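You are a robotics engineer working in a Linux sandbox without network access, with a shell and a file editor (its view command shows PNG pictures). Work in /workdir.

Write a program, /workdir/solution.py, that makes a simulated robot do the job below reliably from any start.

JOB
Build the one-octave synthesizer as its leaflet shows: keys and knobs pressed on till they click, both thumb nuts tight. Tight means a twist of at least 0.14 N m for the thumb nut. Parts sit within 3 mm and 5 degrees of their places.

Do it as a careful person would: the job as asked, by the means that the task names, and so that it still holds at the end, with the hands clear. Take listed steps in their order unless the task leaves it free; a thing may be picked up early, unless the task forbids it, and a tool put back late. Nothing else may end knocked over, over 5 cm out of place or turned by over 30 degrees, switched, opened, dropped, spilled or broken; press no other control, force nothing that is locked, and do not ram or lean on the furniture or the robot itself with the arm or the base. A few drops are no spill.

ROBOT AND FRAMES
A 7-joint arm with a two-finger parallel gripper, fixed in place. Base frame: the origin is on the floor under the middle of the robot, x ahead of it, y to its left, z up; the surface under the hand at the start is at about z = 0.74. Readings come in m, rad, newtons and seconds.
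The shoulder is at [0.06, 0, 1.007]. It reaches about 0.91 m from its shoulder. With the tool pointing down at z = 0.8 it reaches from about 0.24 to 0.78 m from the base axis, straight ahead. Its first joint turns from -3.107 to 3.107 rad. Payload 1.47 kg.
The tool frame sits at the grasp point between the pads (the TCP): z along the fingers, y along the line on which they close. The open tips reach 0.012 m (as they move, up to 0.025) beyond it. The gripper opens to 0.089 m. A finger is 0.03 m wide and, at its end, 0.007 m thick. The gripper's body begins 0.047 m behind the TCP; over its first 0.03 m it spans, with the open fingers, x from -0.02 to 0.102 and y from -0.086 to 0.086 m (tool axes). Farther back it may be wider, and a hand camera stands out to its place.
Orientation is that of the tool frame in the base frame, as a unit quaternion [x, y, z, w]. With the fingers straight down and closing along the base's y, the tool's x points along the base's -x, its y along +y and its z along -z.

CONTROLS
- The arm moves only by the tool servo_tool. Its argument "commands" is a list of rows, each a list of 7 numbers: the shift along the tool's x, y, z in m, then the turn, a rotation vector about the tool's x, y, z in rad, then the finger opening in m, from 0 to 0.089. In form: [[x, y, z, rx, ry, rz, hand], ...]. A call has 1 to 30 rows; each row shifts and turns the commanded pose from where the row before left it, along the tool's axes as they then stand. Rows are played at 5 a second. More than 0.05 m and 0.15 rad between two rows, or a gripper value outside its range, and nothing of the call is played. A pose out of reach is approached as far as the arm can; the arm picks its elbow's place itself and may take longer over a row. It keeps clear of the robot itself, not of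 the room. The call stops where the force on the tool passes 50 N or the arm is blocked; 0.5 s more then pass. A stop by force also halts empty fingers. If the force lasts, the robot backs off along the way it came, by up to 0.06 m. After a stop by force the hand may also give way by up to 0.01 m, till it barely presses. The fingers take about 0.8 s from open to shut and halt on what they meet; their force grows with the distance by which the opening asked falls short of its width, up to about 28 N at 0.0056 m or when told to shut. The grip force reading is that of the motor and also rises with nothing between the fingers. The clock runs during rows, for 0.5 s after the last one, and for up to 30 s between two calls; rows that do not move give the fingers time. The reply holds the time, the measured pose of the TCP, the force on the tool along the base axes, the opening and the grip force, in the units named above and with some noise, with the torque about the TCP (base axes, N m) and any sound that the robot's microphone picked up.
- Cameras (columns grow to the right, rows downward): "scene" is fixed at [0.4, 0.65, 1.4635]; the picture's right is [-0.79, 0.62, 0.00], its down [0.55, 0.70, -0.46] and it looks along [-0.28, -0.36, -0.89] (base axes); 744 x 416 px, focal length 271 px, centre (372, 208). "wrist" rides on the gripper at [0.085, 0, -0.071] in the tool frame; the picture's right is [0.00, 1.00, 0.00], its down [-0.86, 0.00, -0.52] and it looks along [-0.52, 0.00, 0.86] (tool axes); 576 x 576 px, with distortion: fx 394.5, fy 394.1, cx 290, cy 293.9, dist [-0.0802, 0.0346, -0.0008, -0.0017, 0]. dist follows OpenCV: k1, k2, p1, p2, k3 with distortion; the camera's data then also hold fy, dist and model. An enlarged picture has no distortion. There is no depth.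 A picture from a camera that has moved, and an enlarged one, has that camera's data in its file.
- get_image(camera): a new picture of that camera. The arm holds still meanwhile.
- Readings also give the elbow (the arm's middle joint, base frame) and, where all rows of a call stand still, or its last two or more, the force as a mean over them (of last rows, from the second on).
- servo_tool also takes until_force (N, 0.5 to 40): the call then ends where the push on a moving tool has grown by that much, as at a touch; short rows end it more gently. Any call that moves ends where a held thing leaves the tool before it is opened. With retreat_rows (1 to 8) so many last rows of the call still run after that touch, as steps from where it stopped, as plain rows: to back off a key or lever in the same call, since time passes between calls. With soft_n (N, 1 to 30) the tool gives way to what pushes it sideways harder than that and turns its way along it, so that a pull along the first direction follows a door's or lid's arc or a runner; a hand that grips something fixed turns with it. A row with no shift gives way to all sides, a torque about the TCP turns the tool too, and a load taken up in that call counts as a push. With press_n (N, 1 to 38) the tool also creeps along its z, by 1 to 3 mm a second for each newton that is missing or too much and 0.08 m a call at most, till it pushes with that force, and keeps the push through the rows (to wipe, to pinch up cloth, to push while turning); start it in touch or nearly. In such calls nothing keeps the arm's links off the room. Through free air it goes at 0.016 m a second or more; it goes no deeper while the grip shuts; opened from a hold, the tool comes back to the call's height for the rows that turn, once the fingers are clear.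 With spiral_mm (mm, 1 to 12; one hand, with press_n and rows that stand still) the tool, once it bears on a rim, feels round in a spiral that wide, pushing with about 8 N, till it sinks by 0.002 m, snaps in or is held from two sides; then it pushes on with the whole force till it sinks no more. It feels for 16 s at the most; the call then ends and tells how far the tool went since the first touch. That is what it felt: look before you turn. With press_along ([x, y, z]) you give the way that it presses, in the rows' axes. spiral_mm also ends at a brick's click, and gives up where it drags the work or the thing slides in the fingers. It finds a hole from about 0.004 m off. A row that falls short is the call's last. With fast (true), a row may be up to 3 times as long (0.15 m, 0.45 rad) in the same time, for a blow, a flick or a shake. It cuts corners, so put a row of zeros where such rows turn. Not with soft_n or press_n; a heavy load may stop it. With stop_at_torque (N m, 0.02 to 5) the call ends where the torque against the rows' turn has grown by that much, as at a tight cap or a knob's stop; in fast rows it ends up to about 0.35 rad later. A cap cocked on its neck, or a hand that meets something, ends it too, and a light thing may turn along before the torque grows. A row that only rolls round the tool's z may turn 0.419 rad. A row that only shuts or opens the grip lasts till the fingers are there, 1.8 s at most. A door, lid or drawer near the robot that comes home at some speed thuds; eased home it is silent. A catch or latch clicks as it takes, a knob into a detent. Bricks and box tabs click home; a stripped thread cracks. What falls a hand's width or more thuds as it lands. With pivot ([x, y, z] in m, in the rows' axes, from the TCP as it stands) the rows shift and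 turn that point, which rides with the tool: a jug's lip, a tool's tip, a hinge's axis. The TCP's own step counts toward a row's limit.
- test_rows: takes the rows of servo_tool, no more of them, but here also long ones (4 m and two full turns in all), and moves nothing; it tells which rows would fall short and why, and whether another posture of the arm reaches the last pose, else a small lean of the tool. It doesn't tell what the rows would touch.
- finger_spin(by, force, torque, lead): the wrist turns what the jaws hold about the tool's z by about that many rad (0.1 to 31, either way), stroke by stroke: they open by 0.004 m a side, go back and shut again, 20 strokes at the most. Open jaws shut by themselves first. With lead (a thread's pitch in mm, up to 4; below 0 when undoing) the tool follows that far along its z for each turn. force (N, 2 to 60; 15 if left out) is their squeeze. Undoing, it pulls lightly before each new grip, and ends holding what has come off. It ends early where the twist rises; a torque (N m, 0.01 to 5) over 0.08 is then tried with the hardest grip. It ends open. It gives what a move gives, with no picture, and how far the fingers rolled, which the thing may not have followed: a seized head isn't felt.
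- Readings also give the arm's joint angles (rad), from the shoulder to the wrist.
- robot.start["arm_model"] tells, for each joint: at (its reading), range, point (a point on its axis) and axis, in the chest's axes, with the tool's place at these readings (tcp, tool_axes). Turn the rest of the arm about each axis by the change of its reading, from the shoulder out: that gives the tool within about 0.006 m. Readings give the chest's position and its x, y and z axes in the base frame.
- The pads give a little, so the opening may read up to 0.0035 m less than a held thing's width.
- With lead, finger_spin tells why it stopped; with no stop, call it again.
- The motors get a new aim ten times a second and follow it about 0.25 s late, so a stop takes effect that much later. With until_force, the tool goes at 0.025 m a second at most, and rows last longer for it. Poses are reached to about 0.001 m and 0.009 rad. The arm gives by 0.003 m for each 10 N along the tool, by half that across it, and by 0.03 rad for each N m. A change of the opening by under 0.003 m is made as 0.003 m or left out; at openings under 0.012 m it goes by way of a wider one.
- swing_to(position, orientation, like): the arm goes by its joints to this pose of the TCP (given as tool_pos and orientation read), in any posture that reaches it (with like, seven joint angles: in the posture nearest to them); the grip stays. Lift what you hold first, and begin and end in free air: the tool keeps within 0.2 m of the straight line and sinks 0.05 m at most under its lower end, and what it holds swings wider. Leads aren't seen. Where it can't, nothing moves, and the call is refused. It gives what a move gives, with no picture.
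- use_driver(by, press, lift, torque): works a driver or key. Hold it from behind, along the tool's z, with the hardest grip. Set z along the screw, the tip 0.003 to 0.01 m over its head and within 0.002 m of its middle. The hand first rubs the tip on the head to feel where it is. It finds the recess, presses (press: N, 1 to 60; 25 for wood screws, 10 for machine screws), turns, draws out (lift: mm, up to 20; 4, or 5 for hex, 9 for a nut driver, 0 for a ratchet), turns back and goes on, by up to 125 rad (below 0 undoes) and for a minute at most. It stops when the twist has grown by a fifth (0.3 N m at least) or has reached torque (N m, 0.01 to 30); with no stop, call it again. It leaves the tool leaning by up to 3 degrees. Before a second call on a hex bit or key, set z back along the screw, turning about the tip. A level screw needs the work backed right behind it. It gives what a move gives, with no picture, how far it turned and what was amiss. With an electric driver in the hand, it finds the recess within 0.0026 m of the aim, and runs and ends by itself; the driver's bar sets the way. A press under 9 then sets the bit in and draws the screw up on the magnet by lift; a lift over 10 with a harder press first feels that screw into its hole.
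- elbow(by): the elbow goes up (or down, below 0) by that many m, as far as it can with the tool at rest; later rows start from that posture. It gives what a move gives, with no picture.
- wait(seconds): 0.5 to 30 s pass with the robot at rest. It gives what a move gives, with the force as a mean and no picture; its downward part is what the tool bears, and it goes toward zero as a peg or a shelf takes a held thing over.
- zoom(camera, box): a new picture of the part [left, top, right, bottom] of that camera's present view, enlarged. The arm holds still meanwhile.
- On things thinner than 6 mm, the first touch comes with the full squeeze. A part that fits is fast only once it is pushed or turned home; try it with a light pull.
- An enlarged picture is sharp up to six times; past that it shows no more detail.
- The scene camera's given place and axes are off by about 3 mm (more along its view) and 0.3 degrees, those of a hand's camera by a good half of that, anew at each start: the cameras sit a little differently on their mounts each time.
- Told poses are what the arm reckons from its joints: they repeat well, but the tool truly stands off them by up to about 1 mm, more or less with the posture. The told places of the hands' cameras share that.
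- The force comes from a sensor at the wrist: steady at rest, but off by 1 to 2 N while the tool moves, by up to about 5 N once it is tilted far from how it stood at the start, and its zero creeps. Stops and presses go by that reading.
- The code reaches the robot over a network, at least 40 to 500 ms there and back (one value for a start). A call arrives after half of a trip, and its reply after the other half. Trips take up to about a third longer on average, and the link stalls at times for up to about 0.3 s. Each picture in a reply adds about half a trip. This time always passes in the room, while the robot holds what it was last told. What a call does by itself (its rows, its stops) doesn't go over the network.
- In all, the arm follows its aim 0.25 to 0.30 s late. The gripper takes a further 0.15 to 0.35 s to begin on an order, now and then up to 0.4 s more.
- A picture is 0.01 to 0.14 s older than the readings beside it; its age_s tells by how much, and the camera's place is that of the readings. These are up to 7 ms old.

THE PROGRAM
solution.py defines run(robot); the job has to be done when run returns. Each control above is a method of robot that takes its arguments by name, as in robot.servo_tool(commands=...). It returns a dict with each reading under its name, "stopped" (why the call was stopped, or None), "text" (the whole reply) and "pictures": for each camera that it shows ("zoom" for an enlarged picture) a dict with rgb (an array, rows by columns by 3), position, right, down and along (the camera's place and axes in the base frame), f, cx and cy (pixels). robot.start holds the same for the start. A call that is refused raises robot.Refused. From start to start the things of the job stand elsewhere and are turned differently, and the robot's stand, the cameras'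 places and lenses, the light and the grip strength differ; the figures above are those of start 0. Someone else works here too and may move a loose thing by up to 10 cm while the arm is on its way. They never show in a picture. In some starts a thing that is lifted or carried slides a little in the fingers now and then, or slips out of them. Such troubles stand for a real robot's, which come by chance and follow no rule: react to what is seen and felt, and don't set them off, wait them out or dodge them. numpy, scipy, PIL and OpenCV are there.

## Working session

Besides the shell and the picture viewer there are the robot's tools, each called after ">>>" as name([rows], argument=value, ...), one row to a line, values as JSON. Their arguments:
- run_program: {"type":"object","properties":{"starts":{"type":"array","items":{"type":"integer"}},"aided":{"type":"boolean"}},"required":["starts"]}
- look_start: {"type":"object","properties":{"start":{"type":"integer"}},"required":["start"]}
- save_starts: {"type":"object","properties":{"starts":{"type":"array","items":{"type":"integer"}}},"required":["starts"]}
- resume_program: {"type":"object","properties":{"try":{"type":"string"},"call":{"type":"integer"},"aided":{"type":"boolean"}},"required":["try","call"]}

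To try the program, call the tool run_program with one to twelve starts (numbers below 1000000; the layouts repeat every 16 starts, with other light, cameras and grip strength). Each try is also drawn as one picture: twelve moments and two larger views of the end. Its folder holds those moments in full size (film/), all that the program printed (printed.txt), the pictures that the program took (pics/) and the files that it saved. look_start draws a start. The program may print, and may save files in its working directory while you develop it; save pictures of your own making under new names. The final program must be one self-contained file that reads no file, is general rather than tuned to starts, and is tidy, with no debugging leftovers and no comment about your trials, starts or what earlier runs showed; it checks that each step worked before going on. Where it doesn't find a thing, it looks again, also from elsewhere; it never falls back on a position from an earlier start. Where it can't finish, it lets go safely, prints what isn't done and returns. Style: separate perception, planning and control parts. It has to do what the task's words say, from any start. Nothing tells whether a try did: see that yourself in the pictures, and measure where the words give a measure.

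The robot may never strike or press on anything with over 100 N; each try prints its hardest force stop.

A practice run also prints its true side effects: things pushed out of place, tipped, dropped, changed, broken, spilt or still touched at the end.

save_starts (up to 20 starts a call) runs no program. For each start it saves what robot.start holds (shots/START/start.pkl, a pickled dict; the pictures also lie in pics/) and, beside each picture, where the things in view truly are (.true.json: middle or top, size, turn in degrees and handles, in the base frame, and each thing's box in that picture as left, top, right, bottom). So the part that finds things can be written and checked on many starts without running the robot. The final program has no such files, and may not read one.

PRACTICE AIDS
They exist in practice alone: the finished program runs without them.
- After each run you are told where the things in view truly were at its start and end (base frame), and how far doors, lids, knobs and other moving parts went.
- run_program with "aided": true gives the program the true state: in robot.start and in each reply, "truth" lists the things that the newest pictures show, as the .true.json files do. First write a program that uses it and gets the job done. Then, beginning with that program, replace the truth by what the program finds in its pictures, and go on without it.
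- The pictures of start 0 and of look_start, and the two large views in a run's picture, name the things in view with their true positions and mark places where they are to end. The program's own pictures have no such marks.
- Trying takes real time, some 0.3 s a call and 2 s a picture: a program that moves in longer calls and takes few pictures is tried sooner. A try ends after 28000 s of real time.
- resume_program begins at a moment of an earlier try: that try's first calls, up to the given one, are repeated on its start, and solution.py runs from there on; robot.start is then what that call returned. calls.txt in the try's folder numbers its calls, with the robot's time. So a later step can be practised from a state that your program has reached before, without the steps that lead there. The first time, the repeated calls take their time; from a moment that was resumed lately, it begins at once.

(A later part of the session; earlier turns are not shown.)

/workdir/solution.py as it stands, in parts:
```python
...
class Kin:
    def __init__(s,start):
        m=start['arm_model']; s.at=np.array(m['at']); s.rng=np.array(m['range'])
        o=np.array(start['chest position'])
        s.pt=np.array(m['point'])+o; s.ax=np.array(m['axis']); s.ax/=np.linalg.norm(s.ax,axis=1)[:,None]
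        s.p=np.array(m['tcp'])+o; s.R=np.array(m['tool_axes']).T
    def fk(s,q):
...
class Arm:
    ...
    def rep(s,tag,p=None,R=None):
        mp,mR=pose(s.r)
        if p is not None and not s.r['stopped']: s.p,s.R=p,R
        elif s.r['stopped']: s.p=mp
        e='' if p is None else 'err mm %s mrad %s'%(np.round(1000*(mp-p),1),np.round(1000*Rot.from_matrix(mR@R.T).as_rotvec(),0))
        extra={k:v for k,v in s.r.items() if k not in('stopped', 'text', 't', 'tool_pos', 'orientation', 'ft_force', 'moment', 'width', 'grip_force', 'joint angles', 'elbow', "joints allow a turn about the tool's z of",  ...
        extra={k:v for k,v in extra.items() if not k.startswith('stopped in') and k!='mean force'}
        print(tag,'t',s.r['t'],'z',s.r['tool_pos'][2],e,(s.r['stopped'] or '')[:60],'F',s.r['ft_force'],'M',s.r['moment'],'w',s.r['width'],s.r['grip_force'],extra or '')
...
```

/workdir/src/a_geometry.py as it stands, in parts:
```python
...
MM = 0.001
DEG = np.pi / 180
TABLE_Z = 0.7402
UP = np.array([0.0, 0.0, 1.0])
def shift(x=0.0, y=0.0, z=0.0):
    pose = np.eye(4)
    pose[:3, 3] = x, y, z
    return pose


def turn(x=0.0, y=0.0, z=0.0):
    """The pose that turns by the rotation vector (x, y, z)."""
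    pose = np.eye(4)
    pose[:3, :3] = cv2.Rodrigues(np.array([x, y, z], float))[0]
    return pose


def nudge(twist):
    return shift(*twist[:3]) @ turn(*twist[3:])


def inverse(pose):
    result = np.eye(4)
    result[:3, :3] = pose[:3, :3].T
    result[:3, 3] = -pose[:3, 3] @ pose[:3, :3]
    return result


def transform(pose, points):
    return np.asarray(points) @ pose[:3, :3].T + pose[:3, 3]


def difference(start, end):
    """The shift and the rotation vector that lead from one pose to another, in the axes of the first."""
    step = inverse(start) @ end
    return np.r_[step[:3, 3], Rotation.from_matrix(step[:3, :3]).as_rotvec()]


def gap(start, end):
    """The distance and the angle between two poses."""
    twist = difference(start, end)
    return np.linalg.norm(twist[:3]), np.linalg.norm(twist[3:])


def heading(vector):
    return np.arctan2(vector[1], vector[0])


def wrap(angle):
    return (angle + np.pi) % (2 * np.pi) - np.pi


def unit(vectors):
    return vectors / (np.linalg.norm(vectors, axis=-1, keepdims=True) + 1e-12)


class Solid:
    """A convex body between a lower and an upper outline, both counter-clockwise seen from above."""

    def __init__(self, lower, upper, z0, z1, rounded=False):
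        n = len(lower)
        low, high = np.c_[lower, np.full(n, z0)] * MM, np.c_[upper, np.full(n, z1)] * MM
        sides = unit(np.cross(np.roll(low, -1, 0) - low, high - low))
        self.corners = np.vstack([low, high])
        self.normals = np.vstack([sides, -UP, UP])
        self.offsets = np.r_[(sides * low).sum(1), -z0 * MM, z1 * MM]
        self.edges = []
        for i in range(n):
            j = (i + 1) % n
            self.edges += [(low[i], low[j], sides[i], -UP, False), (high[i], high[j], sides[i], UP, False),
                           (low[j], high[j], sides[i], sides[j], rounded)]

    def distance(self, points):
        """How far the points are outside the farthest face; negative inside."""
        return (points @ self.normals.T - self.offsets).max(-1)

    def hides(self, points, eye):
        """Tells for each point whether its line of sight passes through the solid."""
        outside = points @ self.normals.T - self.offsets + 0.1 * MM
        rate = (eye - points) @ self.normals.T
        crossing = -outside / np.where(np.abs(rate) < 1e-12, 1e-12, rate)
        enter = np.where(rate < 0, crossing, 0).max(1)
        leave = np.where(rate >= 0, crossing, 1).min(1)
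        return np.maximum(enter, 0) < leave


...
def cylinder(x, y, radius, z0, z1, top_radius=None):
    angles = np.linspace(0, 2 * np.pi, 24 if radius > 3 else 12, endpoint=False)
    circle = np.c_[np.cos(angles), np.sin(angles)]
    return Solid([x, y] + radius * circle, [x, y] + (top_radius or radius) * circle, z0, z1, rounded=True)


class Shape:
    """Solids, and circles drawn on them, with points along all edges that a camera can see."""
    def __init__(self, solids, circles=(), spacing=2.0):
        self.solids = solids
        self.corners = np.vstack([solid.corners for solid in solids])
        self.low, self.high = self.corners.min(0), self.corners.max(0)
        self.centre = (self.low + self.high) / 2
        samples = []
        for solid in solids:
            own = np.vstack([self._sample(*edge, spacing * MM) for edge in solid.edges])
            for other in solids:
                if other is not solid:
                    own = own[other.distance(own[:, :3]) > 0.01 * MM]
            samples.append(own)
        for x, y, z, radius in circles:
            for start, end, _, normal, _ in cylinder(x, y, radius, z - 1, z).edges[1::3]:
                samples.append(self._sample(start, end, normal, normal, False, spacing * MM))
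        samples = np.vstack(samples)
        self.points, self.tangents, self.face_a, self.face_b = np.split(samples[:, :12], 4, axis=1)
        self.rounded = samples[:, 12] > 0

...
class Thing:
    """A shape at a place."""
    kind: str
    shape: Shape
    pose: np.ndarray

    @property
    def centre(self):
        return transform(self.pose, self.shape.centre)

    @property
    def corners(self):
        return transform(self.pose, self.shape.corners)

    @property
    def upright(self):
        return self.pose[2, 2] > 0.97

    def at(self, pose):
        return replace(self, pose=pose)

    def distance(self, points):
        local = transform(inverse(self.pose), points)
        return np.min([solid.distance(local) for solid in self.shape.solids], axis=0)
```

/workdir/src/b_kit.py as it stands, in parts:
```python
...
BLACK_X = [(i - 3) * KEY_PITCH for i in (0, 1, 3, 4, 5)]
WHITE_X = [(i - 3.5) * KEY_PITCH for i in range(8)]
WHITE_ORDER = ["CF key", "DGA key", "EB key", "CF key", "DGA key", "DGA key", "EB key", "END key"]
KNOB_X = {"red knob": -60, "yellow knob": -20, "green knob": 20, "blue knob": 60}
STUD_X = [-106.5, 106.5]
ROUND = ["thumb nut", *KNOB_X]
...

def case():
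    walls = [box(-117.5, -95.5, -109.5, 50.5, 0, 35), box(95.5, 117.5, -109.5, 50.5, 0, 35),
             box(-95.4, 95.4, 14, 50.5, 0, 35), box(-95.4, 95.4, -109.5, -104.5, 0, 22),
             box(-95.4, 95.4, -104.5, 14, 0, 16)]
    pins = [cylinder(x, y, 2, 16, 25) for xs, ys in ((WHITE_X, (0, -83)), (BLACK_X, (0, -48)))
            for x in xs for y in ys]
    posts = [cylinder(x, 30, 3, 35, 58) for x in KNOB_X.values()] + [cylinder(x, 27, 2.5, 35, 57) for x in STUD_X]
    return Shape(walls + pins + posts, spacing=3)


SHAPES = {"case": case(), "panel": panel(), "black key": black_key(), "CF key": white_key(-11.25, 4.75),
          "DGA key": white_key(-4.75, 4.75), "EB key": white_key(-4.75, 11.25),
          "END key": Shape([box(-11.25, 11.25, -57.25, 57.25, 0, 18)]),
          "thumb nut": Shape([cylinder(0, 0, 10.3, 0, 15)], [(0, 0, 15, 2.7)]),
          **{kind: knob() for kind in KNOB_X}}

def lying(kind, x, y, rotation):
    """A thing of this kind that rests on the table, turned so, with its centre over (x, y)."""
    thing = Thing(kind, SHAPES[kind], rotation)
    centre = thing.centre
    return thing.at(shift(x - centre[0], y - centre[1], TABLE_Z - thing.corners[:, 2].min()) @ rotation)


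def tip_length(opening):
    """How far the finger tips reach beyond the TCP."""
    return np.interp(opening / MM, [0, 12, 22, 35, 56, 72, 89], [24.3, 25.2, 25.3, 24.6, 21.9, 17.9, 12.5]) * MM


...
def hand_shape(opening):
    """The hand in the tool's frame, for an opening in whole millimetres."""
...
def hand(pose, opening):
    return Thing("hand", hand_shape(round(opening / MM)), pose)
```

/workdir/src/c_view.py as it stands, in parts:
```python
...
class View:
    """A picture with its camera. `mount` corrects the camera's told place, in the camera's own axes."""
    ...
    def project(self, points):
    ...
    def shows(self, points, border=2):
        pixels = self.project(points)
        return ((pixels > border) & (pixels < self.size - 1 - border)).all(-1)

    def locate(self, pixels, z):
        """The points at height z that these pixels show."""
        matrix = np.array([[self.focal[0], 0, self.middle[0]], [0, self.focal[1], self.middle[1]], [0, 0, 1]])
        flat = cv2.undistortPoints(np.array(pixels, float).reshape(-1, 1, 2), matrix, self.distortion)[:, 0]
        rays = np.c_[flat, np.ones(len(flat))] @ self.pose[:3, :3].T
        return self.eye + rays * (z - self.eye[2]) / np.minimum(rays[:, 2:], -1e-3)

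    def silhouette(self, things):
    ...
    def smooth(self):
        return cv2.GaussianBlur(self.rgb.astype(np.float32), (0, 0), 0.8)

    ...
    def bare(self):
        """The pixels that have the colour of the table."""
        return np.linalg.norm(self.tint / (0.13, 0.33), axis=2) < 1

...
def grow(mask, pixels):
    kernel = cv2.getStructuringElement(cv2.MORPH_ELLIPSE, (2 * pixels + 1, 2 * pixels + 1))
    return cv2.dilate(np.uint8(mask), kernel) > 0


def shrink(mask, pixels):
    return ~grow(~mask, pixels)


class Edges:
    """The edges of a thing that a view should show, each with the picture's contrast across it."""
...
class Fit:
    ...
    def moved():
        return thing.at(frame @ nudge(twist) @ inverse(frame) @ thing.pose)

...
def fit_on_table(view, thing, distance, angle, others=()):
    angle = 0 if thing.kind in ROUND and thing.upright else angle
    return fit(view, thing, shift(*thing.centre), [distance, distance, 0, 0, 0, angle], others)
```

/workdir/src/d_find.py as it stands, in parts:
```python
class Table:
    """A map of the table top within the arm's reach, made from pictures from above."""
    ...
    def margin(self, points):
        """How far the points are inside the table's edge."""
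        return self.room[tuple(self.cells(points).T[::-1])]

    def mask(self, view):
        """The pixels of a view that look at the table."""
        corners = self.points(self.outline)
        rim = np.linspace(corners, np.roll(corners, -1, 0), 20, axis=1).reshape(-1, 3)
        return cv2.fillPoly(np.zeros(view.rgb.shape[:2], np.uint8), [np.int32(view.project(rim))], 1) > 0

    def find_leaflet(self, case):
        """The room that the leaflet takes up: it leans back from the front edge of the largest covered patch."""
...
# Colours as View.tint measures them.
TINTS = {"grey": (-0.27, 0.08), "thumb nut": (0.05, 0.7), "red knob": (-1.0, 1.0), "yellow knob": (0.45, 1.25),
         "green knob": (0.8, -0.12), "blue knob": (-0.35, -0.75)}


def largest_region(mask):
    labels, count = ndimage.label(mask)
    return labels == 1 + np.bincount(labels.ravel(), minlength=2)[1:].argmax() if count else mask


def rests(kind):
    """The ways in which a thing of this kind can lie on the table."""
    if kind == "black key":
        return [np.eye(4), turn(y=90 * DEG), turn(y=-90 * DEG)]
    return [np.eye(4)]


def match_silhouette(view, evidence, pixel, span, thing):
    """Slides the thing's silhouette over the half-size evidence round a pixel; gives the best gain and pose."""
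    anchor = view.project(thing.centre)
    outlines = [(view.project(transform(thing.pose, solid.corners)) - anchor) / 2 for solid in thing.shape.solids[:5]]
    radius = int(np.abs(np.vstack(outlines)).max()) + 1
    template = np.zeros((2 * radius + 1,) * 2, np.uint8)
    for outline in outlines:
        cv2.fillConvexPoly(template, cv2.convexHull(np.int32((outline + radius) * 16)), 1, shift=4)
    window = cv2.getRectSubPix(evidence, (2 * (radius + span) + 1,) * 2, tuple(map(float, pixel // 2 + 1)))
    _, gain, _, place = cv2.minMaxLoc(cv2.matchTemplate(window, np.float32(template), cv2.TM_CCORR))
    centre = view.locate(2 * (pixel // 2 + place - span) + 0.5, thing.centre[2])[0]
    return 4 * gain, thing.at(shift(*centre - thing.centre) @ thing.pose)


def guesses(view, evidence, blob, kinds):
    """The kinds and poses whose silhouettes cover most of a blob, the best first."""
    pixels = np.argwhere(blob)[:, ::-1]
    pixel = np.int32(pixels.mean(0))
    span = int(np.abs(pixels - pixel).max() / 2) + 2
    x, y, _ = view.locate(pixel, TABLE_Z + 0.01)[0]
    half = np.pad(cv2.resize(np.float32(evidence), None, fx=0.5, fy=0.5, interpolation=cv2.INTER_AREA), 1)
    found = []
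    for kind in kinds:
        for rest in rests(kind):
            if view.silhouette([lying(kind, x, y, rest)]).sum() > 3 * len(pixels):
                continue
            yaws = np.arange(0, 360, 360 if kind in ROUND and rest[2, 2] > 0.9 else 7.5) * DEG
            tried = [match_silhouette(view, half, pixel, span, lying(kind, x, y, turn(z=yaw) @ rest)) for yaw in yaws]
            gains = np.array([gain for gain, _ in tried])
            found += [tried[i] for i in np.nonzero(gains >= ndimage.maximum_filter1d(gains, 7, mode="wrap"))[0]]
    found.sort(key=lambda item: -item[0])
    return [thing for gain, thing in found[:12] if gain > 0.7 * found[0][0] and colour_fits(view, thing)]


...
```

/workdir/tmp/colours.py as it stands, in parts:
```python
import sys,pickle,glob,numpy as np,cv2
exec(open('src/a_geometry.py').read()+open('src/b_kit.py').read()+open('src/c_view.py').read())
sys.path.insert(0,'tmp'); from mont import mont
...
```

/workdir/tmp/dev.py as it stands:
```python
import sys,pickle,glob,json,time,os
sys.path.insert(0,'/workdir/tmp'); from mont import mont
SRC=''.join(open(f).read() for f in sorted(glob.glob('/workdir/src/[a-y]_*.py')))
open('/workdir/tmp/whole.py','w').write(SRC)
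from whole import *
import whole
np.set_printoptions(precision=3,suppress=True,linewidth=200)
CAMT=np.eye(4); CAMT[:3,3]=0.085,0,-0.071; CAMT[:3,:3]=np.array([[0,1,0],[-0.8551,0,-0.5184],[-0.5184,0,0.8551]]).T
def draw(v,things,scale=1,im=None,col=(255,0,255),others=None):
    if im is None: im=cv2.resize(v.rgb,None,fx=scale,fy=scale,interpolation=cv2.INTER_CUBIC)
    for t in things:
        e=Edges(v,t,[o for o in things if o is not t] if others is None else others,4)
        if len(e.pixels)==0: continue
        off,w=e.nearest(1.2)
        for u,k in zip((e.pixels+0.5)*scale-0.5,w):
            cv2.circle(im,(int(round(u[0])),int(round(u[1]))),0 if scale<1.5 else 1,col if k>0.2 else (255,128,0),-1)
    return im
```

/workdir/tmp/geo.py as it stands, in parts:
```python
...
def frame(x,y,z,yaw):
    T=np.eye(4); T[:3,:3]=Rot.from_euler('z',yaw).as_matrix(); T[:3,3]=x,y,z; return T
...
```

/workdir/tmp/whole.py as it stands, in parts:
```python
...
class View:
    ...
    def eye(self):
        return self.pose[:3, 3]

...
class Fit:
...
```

```bash
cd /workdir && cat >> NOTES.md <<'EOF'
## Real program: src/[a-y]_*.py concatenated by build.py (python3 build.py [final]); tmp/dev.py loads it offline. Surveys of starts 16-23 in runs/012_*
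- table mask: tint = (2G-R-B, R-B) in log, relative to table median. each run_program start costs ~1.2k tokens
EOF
python3 - <<'EOF'
s=open('src/a_geometry.py').read()
s=s.replace('''        self.corners = np.vstack([low, high])
        self.normals''','''        self.drawing = lower, upper, z0, z1, rounded
        self.corners = np.vstack([low, high])
        self.normals''')
s=s.replace('''    def distance(self, points):
        """How far the points are outside''','''    def moved(self, x, y, z):
        lower, upper, z0, z1, rounded = self.drawing
        return Solid(lower + (x, y), upper + (x, y), z0 + z, z1 + z, rounded)

    def distance(self, points):
        """How far the points are outside''')
s=s.replace("        self.solids = solids\n","        self.solids, self.circles = solids, circles\n")
s=s.replace('''    @property
    def upright''','''    @property
    def points(self):
        return transform(self.pose, self.shape.points)

    @property
    def upright''')
s=s.replace('''    def distance(self, points):
        local = transform(inverse(self.pose), points)
        return np.min([solid.distance(local) for solid in self.shape.solids], axis=0)
''','''    def distance(self, points, far=0.1):
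        """How near the nearest of the points comes, up to `far`."""
        local = transform(inverse(self.pose), points)
        local = local[((local > self.shape.low - far) & (local < self.shape.high + far)).all(1)]
        return min(solid.distance(local).min(initial=far) for solid in self.shape.solids) if len(local) else far
''')
s=s.replace('''class Solid:''','''def hand_down(yaw, pitch=0.0, roll=0.0):
    """The tool pointing down with its camera side along `yaw`; a pitch above zero raises the camera."""
    return turn(z=yaw) @ turn(x=np.pi + roll) @ turn(y=pitch)


class Solid:''')
open('src/a_geometry.py','w').write(s)

s=open('src/b_kit.py').read()
a=s.index('def lying'); b=s.index('def tip_length')
s=s[:a]+'''@dataclass(frozen=True)
class Fitting:
    """How a kind of part is held and put on. Heights are those of its underside above the table, in mm."""
    pinch: tuple  # where the finger tips hold it, in its own frame
    yaws: tuple  # the directions of the camera side in that frame, in degrees
    hover: float  # just clear of everything under it
    engaged: float  # it only gets this low with its holes on their pins
    release: float
    press_y: float = 0  # where it is pressed, from its middle
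    forces: tuple = ()  # the pushes to try until it clicks


ANY_WAY = tuple(range(90, 450, 30))
FITTINGS = {"black key": Fitting((0, 0, 15), (90,), 36, 24.5, 20, -8, (12, 18, 26)),
            "panel": Fitting((0, 0, 6), (0, 180), 65, 50, 40.5),
            "thumb nut": Fitting((0, 0, 4), ANY_WAY, 64, 55, 48),
            **dict.fromkeys(WHITE_ORDER, Fitting((0, -33, 12.5), (90,), 48, 24.5, 22, -33, (14, 20, 28))),
            **dict.fromkeys(KNOB_X, Fitting((0, 0, 4), ANY_WAY, 65, 54, 49.5, 0, (24, 30, 36)))}


@dataclass(frozen=True)
class Step:
    name: str
    kind: str
    place: tuple  # in the case's frame, mm

    def pose(self, case, height=None):
        """The part's pose in its place, or at a height straight above it."""
        x, y, z = self.place
        return case.pose @ shift(x * MM, y * MM, (z if height is None else height) * MM)


STEPS = [*(Step(f"black key {i + 1}", "black key", (x, -24, 16)) for i, x in enumerate(BLACK_X)),
         *(Step(f"white key {i + 1} ({note})", kind, (x, -45.5, 16))
           for i, (note, kind, x) in enumerate(zip("CDEFGABC", WHITE_ORDER, WHITE_X))),
         Step("panel", "panel", (0, 21, 35)),
         *(Step(f"{side} thumb nut", "thumb nut", (x, 27, 47)) for side, x in zip(("left", "right"), STUD_X)),
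         *(Step(kind, kind, (x, 30, 48)) for kind, x in KNOB_X.items())]


@cache
def assembly(count):
    """The case with the parts of the first steps on it."""
    solids, circles = list(SHAPES["case"].solids), []
    for step in STEPS[:count]:
        solids += [solid.moved(*step.place) for solid in SHAPES[step.kind].solids]
        circles += [np.add(circle, (*step.place, 0)) for circle in SHAPES[step.kind].circles]
    return Shape(solids, circles, spacing=3)


def rests(kind):
    """A thing of this kind in each of the ways in which it can lie."""
    rotations = [np.eye(4)]
    if kind == "black key":
        rotations += [turn(y=90 * DEG), turn(y=-90 * DEG)]
    return [Thing(kind, SHAPES[kind], rotation) for rotation in rotations]


def lying(thing, x, y, yaw=0.0):
    """The thing turned by `yaw` and set on the table with its centre over (x, y)."""
    thing = thing.at(turn(z=yaw) @ thing.pose)
    centre = thing.centre
    return thing.at(shift(x - centre[0], y - centre[1], TABLE_Z - thing.corners[:, 2].min()) @ thing.pose)


'''+s[b:]
s=s.replace("def case():","def empty_case():").replace('"case": case()','"case": empty_case()')
open('src/b_kit.py','w').write(s)

s=open('src/d_find.py').read()
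a=s.index('def rests'); b=s.index('def match_silhouette')
s=s[:a]+s[b:]
a=s.index('def guesses')
s=s[:a]+'''def guesses(view, evidence, blob, models):
    """The models, in the poses in which their silhouettes cover most of a blob; the best first."""
    pixels = np.argwhere(blob)[:, ::-1]
    pixel = np.int32(pixels.mean(0))
    span = int(np.abs(pixels - pixel).max() / 2) + 2
    x, y, _ = view.locate(pixel, TABLE_Z + 0.01)[0]
    half = np.pad(cv2.resize(np.float32(evidence), None, fx=0.5, fy=0.5, interpolation=cv2.INTER_AREA), 1)
    found = []
    for model in models:
        if view.silhouette([lying(model, x, y)]).sum() < 3 * len(pixels):
            yaws = [0] if model.kind in ROUND and model.upright else np.arange(0, 360, 7.5) * DEG
            tried = [match_silhouette(view, half, pixel, span, lying(model, x, y, yaw)) for yaw in yaws]
            gains = np.array([gain for gain, _ in tried])
            found += [tried[i] for i in np.nonzero(gains >= ndimage.maximum_filter1d(gains, 7, mode="wrap"))[0]]
    found.sort(key=lambda item: -item[0])
    return [thing for gain, thing in found[:12] if gain > 0.7 * found[0][0] and colour_fits(view, thing)]


def has_hole(view, thing):
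    """Tells whether the middle of the thing's top is darker than the rest of it."""
    top = thing.pose @ shift(z=thing.shape.high[2])
    core, face = (view.smooth[view.silhouette([Thing("disc", disc, top)]), 0] for disc in DISCS)
    return len(core) > 3 and np.percentile(core, 10) < 0.8 * np.median(face)


def colour_fits(view, thing):
    """Tells whether the picture has the thing's colour where the thing should be."""
    inside = shrink(view.silhouette([thing]), 1) & view.clear
    around = grow(inside, 20) & ~grow(inside, 6) & view.bare
    if inside.sum() < 10 or around.sum() < 10:
        return False
    tint = np.median(view.tint[inside], axis=0)
    brightness = np.log(np.percentile(view.smooth[inside].max(1), 70) / np.median(view.smooth[around].max(1)))
    nearest = min(TINTS, key=lambda name: np.linalg.norm(tint - TINTS[name]))
    if nearest in ("thumb nut", "yellow knob") and thing.upright:
        if has_hole(view, thing) or tint[1] < 0.6:
            nearest = "thumb nut"
        elif brightness > 0.3:
            nearest = "yellow knob"
    if thing.kind in ROUND:
        return nearest == thing.kind
    return nearest == "grey" and {"black key": brightness < 0.45, "case": True}.get(thing.kind, brightness > 0)


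def find_things(view, table, known, models):
    """The things like these models that lie on the table in a view from above, apart from the known ones."""
    usable = view.clear & shrink(table.mask(view), 2) & ~grow(view.silhouette(known), 2)
    left, empty = usable & ~view.bare, usable & shrink(view.bare, 1)
    smallest = 0.4 * np.pi * (0.0094 * view.focal[0] / (view.eye[2] - TABLE_Z)) ** 2
    found = []
    while (blob := largest_region(grow(shrink(left, 1), 1))).sum() > smallest:
        best, best_merit = None, 0
        for guess in guesses(view, 1.0 * (grow(blob, 2) & left) - empty, blob, models):
            result = fit_on_table(view, guess, 0.006, 6 * DEG)
            inside = view.silhouette([result.thing])
            cover = (inside & left).sum() - (inside & empty).sum()
            if cover > 0.45 * (inside & usable).sum() and cover * (1 + result.support) > best_merit:
                best, best_merit = result, cover * (1 + result.support)
        inside = view.silhouette([best.thing]) if best else blob
        whole = best and view.shows(best.thing.corners).all() and (inside & usable).sum() > 0.75 * inside.sum()
        if whole and best.support > 0.45:
            found.append(Fit(best.thing, best.support * (inside & usable).sum() / inside.sum()))
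        left &= ~(grow(inside, 3) if (inside & blob).any() else blob)
    return found


def is_gone(view, thing):
    """Tells whether the view shows bare table where the thing should be."""
    inside = shrink(view.silhouette([thing]), 2) & view.clear
    return inside.sum() > 20 and view.bare[inside].mean() > 0.3


def label_darkness(view, key, y):
    """How much print there is on a white key's top, about `y` from its middle; None if that isn't in view."""
    across, along = np.meshgrid(np.arange(-8, 8.1, 0.25), np.arange(-4.5, 4.6, 0.25))
    points = transform(key.pose, np.stack([across, y + along, np.full_like(along, 18)], -1) * MM)
    pixels = np.float32(view.project(points))
    if not view.shows(points).all() or not cv2.remap(np.uint8(view.clear), pixels, None, cv2.INTER_NEAREST).all():
        return None
    patch = cv2.GaussianBlur(cv2.remap(view.smooth, pixels, None, cv2.INTER_LINEAR).mean(2), (0, 0), 2)
    return float(np.percentile(cv2.morphologyEx(patch, cv2.MORPH_BLACKHAT, np.ones((21, 21))), 95))


def calibrate(views, case):
    """Finds how the camera sits on its mount, and the case's pose, from pictures of the case from several sides."""
    matches = []
    for view in views:
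        result = fit(view, case, shift(*case.centre), [0.012, 0.012, 0.005, 0.01, 0.01, 0.03])
        if result.support > 0.5:
            edges = Edges(view, result.thing, (), 6)
            offset, weight = edges.nearest(1.2)
            scale = np.sqrt(weight / weight.sum()) * np.linalg.norm(view.eye - case.centre) / view.focal[0] / MM
            matches.append((view, edges, edges.pixels + offset[:, None] * edges.across, scale))
    if len(matches) < 3:
        return None

    def placed(values):
        return case.pose @ nudge([*values[6:9], 0, 0, values[9]])

    def misfit(values):
        errors = [values / [0.003, 0.003, 0.003, 0.004, 0.004, 0.004, 1, 1, 0.0007, 1] * 0.1]
        for view, edges, targets, scale in matches:
            view.pose = view.told @ nudge(values[:6])
            errors.append(scale * ((view.project(transform(placed(values), edges.own)) - targets) * edges.across).sum(1))
        return np.concatenate(errors)

    values = least_squares(misfit, np.zeros(10), x_scale=MM).x
    return nudge(values[:6]), case.at(placed(values))


class World:
    """What is known to be on the table."""

    def __init__(self, table, case):
        self.table, self.case = table, case
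        self.leaflet = table.find_leaflet(case)
        self.loose = []

    @property
    def fixtures(self):
        return [self.case, self.leaflet] if self.leaflet else [self.case]

    def obstacles(self, without=None):
        return self.fixtures + [thing for thing in self.loose if thing is not without]

    def update(self, views, kinds):
        """Takes in the loose parts that the views show, and forgets those that they show to be gone."""
        models = [model for kind in kinds for model in rests(kind)]
        seen = [result for view in views for result in find_things(view, self.table, self.fixtures, models)]
        seen.sort(key=lambda result: -result.support)
        earlier = [thing for thing in self.loose if not any(is_gone(view, thing) for view in views)]
        self.loose = []
        for thing in [result.thing for result in seen] + earlier:
            core = (thing.points + thing.centre) / 2
            if all(other.distance(core) > 0 for other in self.loose):
                self.loose.append(thing)


'''
s=s.replace('''         "green knob": (0.8, -0.12), "blue knob": (-0.35, -0.75)}
''','''         "green knob": (0.8, -0.12), "blue knob": (-0.35, -0.75)}
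DISCS = [Shape([cylinder(0, 0, radius, -0.1, 0)]) for radius in (3.5, 8)]
''')
open('src/d_find.py','w').write(s)
EOF
cat > src/e_plan.py <<'EOF'
# ======================================================================================================
# Planning
# ======================================================================================================

STAND = Thing("stand", Shape([cylinder(0, 0, 120, 600, 1100)], spacing=25), np.eye(4))
FINGER_HALF_WIDTH = 0.015


class Kinematics:
    """The arm's joints, with the elbow kept straight above the line from the shoulder to the wrist."""

    FREE = [0, 1, 3, 4, 5, 6]

    def __init__(self, start):
        model = start["arm_model"]
        chest = shift(*start["chest position"])
        chest[:3, :3] = np.array(start["chest axes"]).T
        self.zero, self.range = np.array(model["at"]), np.array(model["range"])
        self.pivots, self.axes = transform(chest, model["point"]), unit(np.array(model["axis"]) @ chest[:3, :3].T)
        self.tool = shift(*model["tcp"])
        self.tool[:3, :3] = np.array(model["tool_axes"]).T
        self.tool = chest @ self.tool
        self.shoulder = self.pivots[0]

    def forward(self, joints):
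        """The tool's pose, and a point on each joint's axis with that axis."""
        motion, pivots, axes = np.eye(4), [], []
        for pivot, axis, angle in zip(self.pivots, self.axes, joints - self.zero):
            pivots.append(transform(motion, pivot))
            axes.append(motion[:3, :3] @ axis)
            step = turn(*axis * angle)
            step[:3, 3] = pivot - step[:3, :3] @ pivot
            motion = motion @ step
        return motion @ self.tool, np.array(pivots), np.array(axes)

    def bearing(self, point):
        return heading(point[:2] - self.shoulder[:2])

    def polar(self, radius, bearing, height=0.0):
        return np.r_[self.shoulder[:2] + radius * np.array([np.cos(bearing), np.sin(bearing)]), TABLE_Z + height]

    def radius(self, point):
        return np.linalg.norm(point[:2] - self.shoulder[:2])

    def solve(self, pose):
        """Joint angles for a pose of the tool, well inside their ranges; None if there are none."""
        wrist = transform(pose, (0, 0, -0.247))
        if np.linalg.norm(wrist - self.shoulder) > 0.725:
            return None
        bearing = self.bearing(wrist)
        for twist in (0.0, 1.3, -1.3):
            joints = np.array([bearing, 0.3, 0, 1.5, twist, 1.2, wrap(bearing - heading(pose[:3, 1]) - np.pi / 2)])
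            for _ in range(25):
                tool, pivots, axes = self.forward(joints)
                error = difference(tool, pose).reshape(2, 3) @ tool[:3, :3].T * [[1], [0.3]]
                if np.linalg.norm(error) < 2e-4:
                    joints = wrap(joints)
                    inside = (joints > self.range[:, 0] + 0.12) & (joints < self.range[:, 1] - 0.12)
                    if inside.all() and joints[3] < 2.5 and abs(joints[4]) < 2 and abs(joints[5]) > 0.2:
                        return joints
                    break
                rates = np.c_[np.cross(axes, tool[:3, 3] - pivots), 0.3 * axes][self.FREE]
                step = rates @ np.linalg.solve(rates.T @ rates + 1e-4 * np.eye(6), error.ravel())
                joints[self.FREE] += step / max(1, 2 * np.abs(step).max())
        return None


def clearance(movers, obstacles, far=0.03):
    """The least room, up to `far`, between any of the movers and any of the obstacles."""
    room = far
    for mover in movers:
        points = mover.points
        for obstacle in obstacles:
            if obstacle.distance(points, 2 * far) < 2 * far:
                room = min(room, obstacle.distance(points, far), mover.distance(obstacle.points, far))
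    return room


def lowest(things):
    """The height of the things' lowest point above the table."""
    return min(thing.corners[:, 2].min() for thing in things) - TABLE_Z


def carried(tool, opening, held):
    """The hand at a pose, with what it holds; the pose of `held` is in the tool's frame."""
    return [hand(tool, opening)] + ([held.at(tool @ held.pose)] if held else [])


@dataclass
class Grasp:
    tool: np.ndarray  # the tool's pose in the part's frame
    width: float
    cost: float
    up: np.ndarray = None  # the part's axis that is to point up when it is set down; None to fit it at once
    roll: float = 0.0
    opening: float = 0.0

    def pose(self, thing):
        """The tool's pose at the part. A roll lets the arm reach farther; the fingers undo it as they close."""
        tool = thing.pose @ self.tool
        if not self.roll:
            return tool
        tips = transform(tool, (0, 0, tip_length(self.width)))
        lift = abs(np.sin(self.roll)) * (self.opening / 2 + 0.007)
        return shift(*tips + lift * UP) @ turn(*self.roll * np.cross(UP, tool[:3, 1])) @ shift(*-tips) @ tool


def pinch(thing, tips, **details):
    """The grasp whose finger tips are at this pose, centred on what lies between the pads."""
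    x, y, z = transform(inverse(tips), thing.points).T
    between = y[(np.abs(x) < FINGER_HALF_WIDTH) & (z < 0)]
    if len(between) == 0 or np.ptp(between) > 0.078:
        return []
    width = np.ptp(between)
    tool = tips @ shift(0, between.min() + width / 2, -tip_length(width))
    return [Grasp(inverse(thing.pose) @ tool, width, **details)]


def level_directions(thing):
    """The headings along which the hand can lie with its pads flat on the thing."""
    if thing.kind in ROUND and abs(thing.pose[2, 2]) > 0.9:
        return np.arange(12) * 30 * DEG
    flattest = thing.pose[:3, np.argmin(np.abs(thing.pose[2, :3]) - [0, 0.1, 0])]
    return heading(flattest) + np.arange(4) * 90 * DEG


def fitting_grasps(thing):
    """The grasps with which an upright part can go straight on to the case."""
    fitting = FITTINGS[thing.kind]
    place = thing.pose @ shift(*np.array(fitting.pinch) * MM)
    return [grasp for yaw in fitting.yaws for grasp in pinch(thing, place @ hand_down(yaw * DEG), cost=0)]


def righting_grasps(thing):
    """The grasps with which a quarter turn about the pads' line stands a part upright."""
    up, top = UP, thing.pose[:3, 2]
    level = unit(top * (1, 1, 0))
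    grasps = []
    for side, pitch in ((1, -25), (1, -30), (-1, 60), (-1, 55)):
        hold = hand_down(heading(side * level), pitch * DEG)
        height = 0.002 + FINGER_HALF_WIDTH * abs(hold[2, 0])
        depth = (thing.corners @ level).min() - 0.001 + FINGER_HALF_WIDTH * abs(hold[:3, 0] @ level)
        tips = thing.centre + level * (depth - thing.centre @ level)
        grasps += pinch(thing, shift(*tips[:2], TABLE_Z + height) @ hold, cost=1 + (side < 0) * 0.3, up=up)
    return grasps


def moving_grasps(thing):
    """The grasps with which a part can be carried to another spot on the table, lying as it does."""
    grasps = []
    for yaw in level_directions(thing):
        along = turn(z=yaw)[:3, 0]
        spare = max(0.0, np.ptp(thing.corners @ along) / 2 - FINGER_HALF_WIDTH)
        for offset, pitch in product({0.0, min(spare, 0.06), -min(spare, 0.06)}, (0, 15, -15, 30, 40, 50)):
            hold = hand_down(yaw, pitch * DEG)
            tips = thing.centre + offset * along
            height = 0.002 + FINGER_HALF_WIDTH * abs(hold[2, 0])
            cost = 2 + abs(pitch) / 50 + 5 * abs(offset)
            for grasp in pinch(thing, shift(*tips[:2], TABLE_Z + height) @ hold, cost=cost, up=thing.pose[2, :3]):
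                rolls = (0, 10, -10, 18, -18) if thing.kind in WHITE_ORDER and grasp.width < 0.03 else (0,)
                grasps += [replace(grasp, roll=roll * DEG, cost=cost + abs(roll) / 8) for roll in rolls]
    return grasps


class Planner:
    """Chooses grasps, spots on the table and ways through the air."""

    def __init__(self, kinematics, camera):
        self.kinematics, self.camera = kinematics, camera
        self.failed = []  # poses of the tool that the arm turned out not to reach

    def posture(self, tool, obstacles):
        """Joint angles for a pose, if there are any that keep the forearm off the obstacles."""
        if any(np.less(gap(tool, pose), (0.06, 0.2)).all() for pose in self.failed):
            return None
        joints = self.kinematics.solve(tool)
        return joints if joints is not None and self._arm_is_free(joints, obstacles) else None

    def _arm_is_free(self, joints, obstacles):
        pivots = self.kinematics.forward(joints)[1]
        forearm = np.linspace(pivots[3], pivots[5], 6)
        return forearm[:, 2].min() > TABLE_Z + 0.09 and all(thing.distance(forearm) > 0.07 for thing in obstacles)

    def _awkwardness(self, tool):
        """How far the wrist has to turn for a pose, 0 to 1."""
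        return abs(wrap(self.kinematics.bearing(tool[:3, 3]) - heading(tool[:3, 1]) - np.pi / 2)) / np.pi

    def _first_feasible(self, thing, grasps, obstacles, room):
        for grasp in sorted(grasps, key=lambda g: g.cost + self._awkwardness(thing.pose @ g.tool)):
            for slack in (0.016, 0.009):
                grasp = replace(grasp, opening=min(grasp.width + slack, 0.089))
                tool = grasp.pose(thing)
                movers = [hand(tool, grasp.opening)]
                if lowest(movers) > 0.0005 and clearance(movers, obstacles + [STAND], 0.01) > room:
                    if all(self.posture(shift(z=z) @ tool, obstacles) is not None for z in (0, 0.06)):
                        return grasp
                    break
        return None

    def useful_grasp(self, thing, obstacles, room=0.003):
        """A grasp for fitting an upright part, or for righting one that isn't."""
        grasps = fitting_grasps(thing) if thing.upright else righting_grasps(thing)
        return self._first_feasible(thing, grasps, obstacles, room)

    def moving_grasp(self, thing, obstacles):
        grasps = moving_grasps(thing)
        return (self._first_feasible(thing, grasps, obstacles, 0.003)
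                or self._first_feasible(thing, grasps, obstacles, 0.001))

    def next_pick(self, world, kind):
        """The part to take next, and how, in order to get one of this kind fitted."""
        parts = [thing for thing in world.loose if thing.kind == kind]
        parts.sort(key=lambda thing: (not thing.upright, np.linalg.norm(thing.centre - world.case.centre)))
        for choose in (self.useful_grasp, self.moving_grasp):
            for thing in parts:
                if grasp := choose(thing, world.obstacles(without=thing)):
                    return thing, grasp
        for thing in parts:
            neighbours = [other for other in world.loose if other is not thing]
            for other in sorted(neighbours, key=lambda other: other.distance(thing.points))[:2]:
                if other.distance(thing.points) < 0.04 and (grasp := self.moving_grasp(other, world.obstacles(other))):
                    return other, grasp
        return None, None

    def set_down(self, world, held, up, tool_now):
        """A pose of the tool that lays the held part, with its axis `up` upward, where it is easy to take again."""
        obstacles, reach = world.obstacles(), self.kinematics
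        rest = held.at(np.eye(4))
        rest.pose[:3, :3] = Rotation.align_vectors([UP], [up])[0].as_matrix()
        size = np.linalg.norm(held.shape.high - held.shape.low) / 2
        spots = [reach.polar(radius, bearing, 0.01) for radius in np.arange(0.32, 0.65, 0.03)
                 for bearing in np.arange(-2.2, 2.2, 0.03 / radius)]
        spots = [spot for spot in spots if world.table.margin(spot) > size + 0.03]

        def cost(spot):
            room = min(thing.distance([spot]) for thing in obstacles)
            detour = np.linalg.norm(spot - tool_now[:3, 3]) + 0.5 * np.linalg.norm(spot - world.case.centre)
            return detour + 8 * max(0.0, min(size, 0.06) + 0.025 - room)

        opening = min(np.ptp(held.corners[:, 1]) + 0.012, 0.089)
        for spot in sorted(spots, key=cost)[:120:2]:
            options = []
            for yaw in np.arange(0, 360, 20) * DEG:
                goal = lying(rest, *spot[:2], yaw)
                tool = self._gentlest(goal.pose @ inverse(held.pose), held, opening)
                options.append((self._awkwardness(tool) + 0.2 * gap(tool, tool_now)[1], goal, tool))
            for _, goal, tool in sorted(options, key=lambda option: option[0]):
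                if (clearance([goal], obstacles) > 0.012 and clearance([hand(tool, opening)], obstacles) > 0.006
                        and self.posture(tool, obstacles) is not None and self.useful_grasp(goal, obstacles, 0.006)):
                    return goal, tool
        return None, None

    @staticmethod
    def _gentlest(tool, held, opening):
        """Eases a steep pitch by as much as the part rights by itself, and lets it just clear the table."""
        pitch = np.arctan2(tool[2, 0], -tool[2, 2])
        ease = np.clip(np.clip(pitch, -27 * DEG, 57 * DEG) - pitch, -8 * DEG, 8 * DEG)
        tool = tool @ shift(*held.centre) @ turn(y=ease) @ shift(*-held.centre)
        return shift(z=0.0007 - lowest(carried(tool, opening, held) + [hand(tool, opening - 0.012)])) @ tool

    def viewpoint(self, point, distance, yaw, pitch, obstacles):
        """A pose from which the camera has the point a little above the picture's middle; None if it is blocked."""
        tool = hand_down(yaw, pitch)
        camera = tool @ self.camera
        tool = shift(*point - transform(camera, (0, -0.2 * distance, distance))) @ tool
        free = clearance([hand(tool, 0.089)], obstacles + [STAND], 0.04) > 0.03
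        return tool if free and self.posture(tool, obstacles) is not None else None

    def overhead(self, point, distance, obstacles, swivel=0.0):
        """A viewpoint as nearly straight above a point as the arm and the obstacles allow."""
        level = np.arcsin(-self.camera[0, 2])
        for lean, farther, aside in product((0, 0.15, 0.3, -0.2, 0.45), (1, 1.25), (swivel, 0, 0.6, -0.6)):
            yaw = self.kinematics.bearing(point) + aside
            if (tool := self.viewpoint(point, distance * farther, yaw, level + lean, obstacles)) is not None:
                return tool
        return None

    def route(self, joints, start, goal, opening, held, obstacles):
        """Poses with joint angles between which the arm can swing: above the start, on the way, above the goal."""
        def raised(tool, height):
            return shift(z=max(0.0, height - lowest(carried(tool, opening, held)))) @ tool

        def drawn_in(tool):
            inward = max(0.0, self.kinematics.radius(tool[:3, 3]) - 0.5)
            return shift(*-inward * turn(z=self.kinematics.bearing(tool[:3, 3]))[:3, 0]) @ tool

        for height, detour in product((0.045, 0.07, 0.1, 0.15, 0.22, 0.34), (False, True)):
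            first, last = raised(start, height), raised(goal, height)
            poses = [drawn_in(first), drawn_in(last), last] if detour else [last]
            postures = [self.kinematics.solve(pose) for pose in poses]
            if any(posture is None for posture in postures):
                continue
            lifted = self.kinematics.solve(first)
            begin = lifted if lifted is not None and np.abs(lifted - joints).max() < 1 else joints
            if all(self._swing_is_free(a, b, opening, held, obstacles) for a, b in zip([begin] + postures, postures)):
                return first, list(zip(poses, postures))
        return None, None

    def _swing_is_free(self, start, end, opening, held, obstacles):
        for joints in np.linspace(start, end, 3 + int(np.abs((end - start) * (16, 16, 8, 12, 6, 6, 4)).max())):
            movers = carried(self.kinematics.forward(joints)[0], opening, held)
            if lowest(movers) < 0.03 or clearance(movers, obstacles, 0.02) < 0.015:
                return False
            if not self._arm_is_free(joints, obstacles[:2]):
                return False
        return True


EOF
cat > src/f_control.py <<'EOF'
# ======================================================================================================
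# Control
# ======================================================================================================

class Setback(Exception):
    """Something didn't go as planned; the step is tried again after a look at `place`."""

    def __init__(self, reason, place=None):
        super().__init__(reason)
        self.place = place


class Arm:
    """Moves the tool and the fingers, and keeps track of the commanded pose and of what is held."""

    def __init__(self, robot):
        self.robot, self.reading = robot, robot.start
        self.aim, self.opening = self.pose, min(robot.start["width"], 0.089)
        self.camera = inverse(self.pose) @ View(robot.start["pictures"]["wrist"], np.eye(4)).told
        self.mount = np.eye(4)
        self.held = None  # a Thing, with its pose in the tool's frame
        self.clicks = 0

    @property
    def pose(self):
        pose = shift(*self.reading["tool_pos"])
        pose[:3, :3] = Rotation.from_quat(self.reading["orientation"]).as_matrix()
        return pose

    @property
    def joints(self):
        return np.array(self.reading["joint angles"])

    @property
    def width(self):
        return self.reading["width"]

    def _note(self, reading):
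        """Takes in a reply; tells whether the call ran to its end."""
        self.reading = reading
        self.clicks += any(sound in str(reading.get("heard")) for sound in ("snap", "click"))
        distance, angle = gap(self.aim, self.pose)
        if reading["stopped"] or distance > 0.002:
            self.aim = shift(*self.pose[:3, 3] - self.aim[:3, 3]) @ self.aim
        if angle > 0.02:
            self.aim = self.pose
        return not reading["stopped"]

    def _check_hold(self):
        if self.held and self.reading["stopped"]:
            self._note(self.robot.wait(seconds=1.0))
        if self.held and self.width < 0.005:
            kind, self.held = self.held.kind, None
            raise Setback(f"the {kind} slipped out of the fingers", self.pose[:3, 3])

    def _rows(self, start, end, step):
        twist = difference(start, end)
        count = int(max(1, np.ceil(np.linalg.norm(twist[:3]) / step), np.ceil(np.linalg.norm(twist[3:]) / 0.14)))
        twist /= count
        return [[*twist[:3] @ turn(*twist[3:] * i)[:3, :3], *twist[3:], self.opening] for i in range(count)]

    def move(self, *poses, step=0.04, guard=None):
        """Goes straight through the poses; with a guard, only until the push grows by that many newtons."""
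        rows = [row for start, end in zip((self.aim, *poses), poses) for row in self._rows(start, end, step)]
        rows.append([0] * 6 + [self.opening])
        options = {"until_force": guard} if guard else {}
        arrived = True
        for first in range(0, len(rows), 30):
            if arrived:
                for row in rows[first:first + 30]:
                    self.aim = self.aim @ nudge(row[:6])
                arrived = self._note(self.robot.servo_tool(commands=np.array(rows[first:first + 30]).tolist(), **options))
        self._check_hold()
        return arrived

    def rise(self, height):
        return self.move(shift(z=height) @ self.aim)

    def settle(self, pose):
        """Goes to a pose exactly. The arm ignores very small steps, so the last one is made large enough."""
        for _ in range(3):
            if not self.move(shift(z=0.004) @ pose @ turn(z=0.025), pose):
                return False
            if gap(pose, self.pose)[0] < 0.0009:
                break
            self.aim = shift(*self.pose[:3, 3] - self.aim[:3, 3]) @ self.aim
        return True

    def swing(self, pose, joints):
        quaternion = Rotation.from_matrix(pose[:3, :3]).as_quat()
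        try:
            reading = self.robot.swing_to(position=pose[:3, 3].tolist(), orientation=quaternion.tolist(),
                                          like=joints.tolist())
        except self.robot.Refused:
            return False
        self.aim = pose
        arrived = self._note(reading)
        self._check_hold()
        return arrived

    def grip(self, opening):
        if opening != self.opening:
            self.opening = opening
            self._note(self.robot.servo_tool(commands=[[0, 0, 0, 0, 0, 0, float(opening)]]))

    def release(self, slack):
        self.held = None
        self.grip(min(self.width + slack, 0.089))

    def spin(self, torque, pitch):
        """Screws down what is between the fingers; tells whether the twist rose to the torque."""
        self.held = None
        reading = self.robot.finger_spin(by=31, force=15, torque=torque, lead=pitch)
        self._note(reading)
        self.aim, self.opening = self.pose, self.width
        return "torque asked for" in (reading["stopped"] or "")

    def look(self):
        """A picture from the wrist; its `hand` stands where the tool stood when it was taken."""
        view = View(self.robot.get_image(camera="wrist")["pictures"]["wrist"], self.mount)
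        view.hand = hand(view.told @ inverse(self.camera), max(self.width, 0.0))
        return view


EOF
cat > src/g_job.py <<'EOF'
# ======================================================================================================
# The job
# ======================================================================================================

NUT_TORQUE = 0.2
THREAD_PITCH = 0.8
SAFE_HOVER = 78  # mm; a part's underside this high clears everything on the case


class Job:
    def __init__(self, robot):
        self.arm = Arm(robot)
        self.kinematics = Kinematics(robot.start)
        self.planner = Planner(self.kinematics, self.arm.camera)
        self.world = None
        self.done = 0

    # Getting about

    def obstacles(self):
        return self.world.obstacles() if self.world else []

    def travel(self, goal):
        """Goes up, across and down to a pose in free air."""
        arm = self.arm
        first, stops = self.planner.route(arm.joints, arm.aim, goal, arm.width, arm.held, self.obstacles())
        if stops is None:
            self.planner.failed.append(goal)
            raise Setback("no free way there")
        if gap(arm.aim, first)[0] > 0.002:
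            arm.move(first)
        for pose, joints in stops:
            way = [self.kinematics.forward(between)[0] for between in np.linspace(arm.joints, joints, 12)[1:-1]]
            if not arm.swing(pose, joints):
                arm.move(*way, pose)
        if gap(arm.aim, goal)[0] > 0.002:
            arm.move(goal)
        if np.greater(gap(arm.pose, goal), (0.005, 0.05)).any():
            self.planner.failed.append(goal)
            raise Setback("the arm didn't get there")

    # Looking

    def find_case(self):
        """Looks over the table from high up, for its edges, the case and the leaflet."""
        self.arm.rise(0.1)
        views = []
        for radius, lean in ((0.46, 0.12), (0.36, 0.0)):
            for bearing in np.arange(105, -75, -35) * DEG:
                tool = hand_down(bearing, np.arcsin(-self.arm.camera[0, 2]) + lean)
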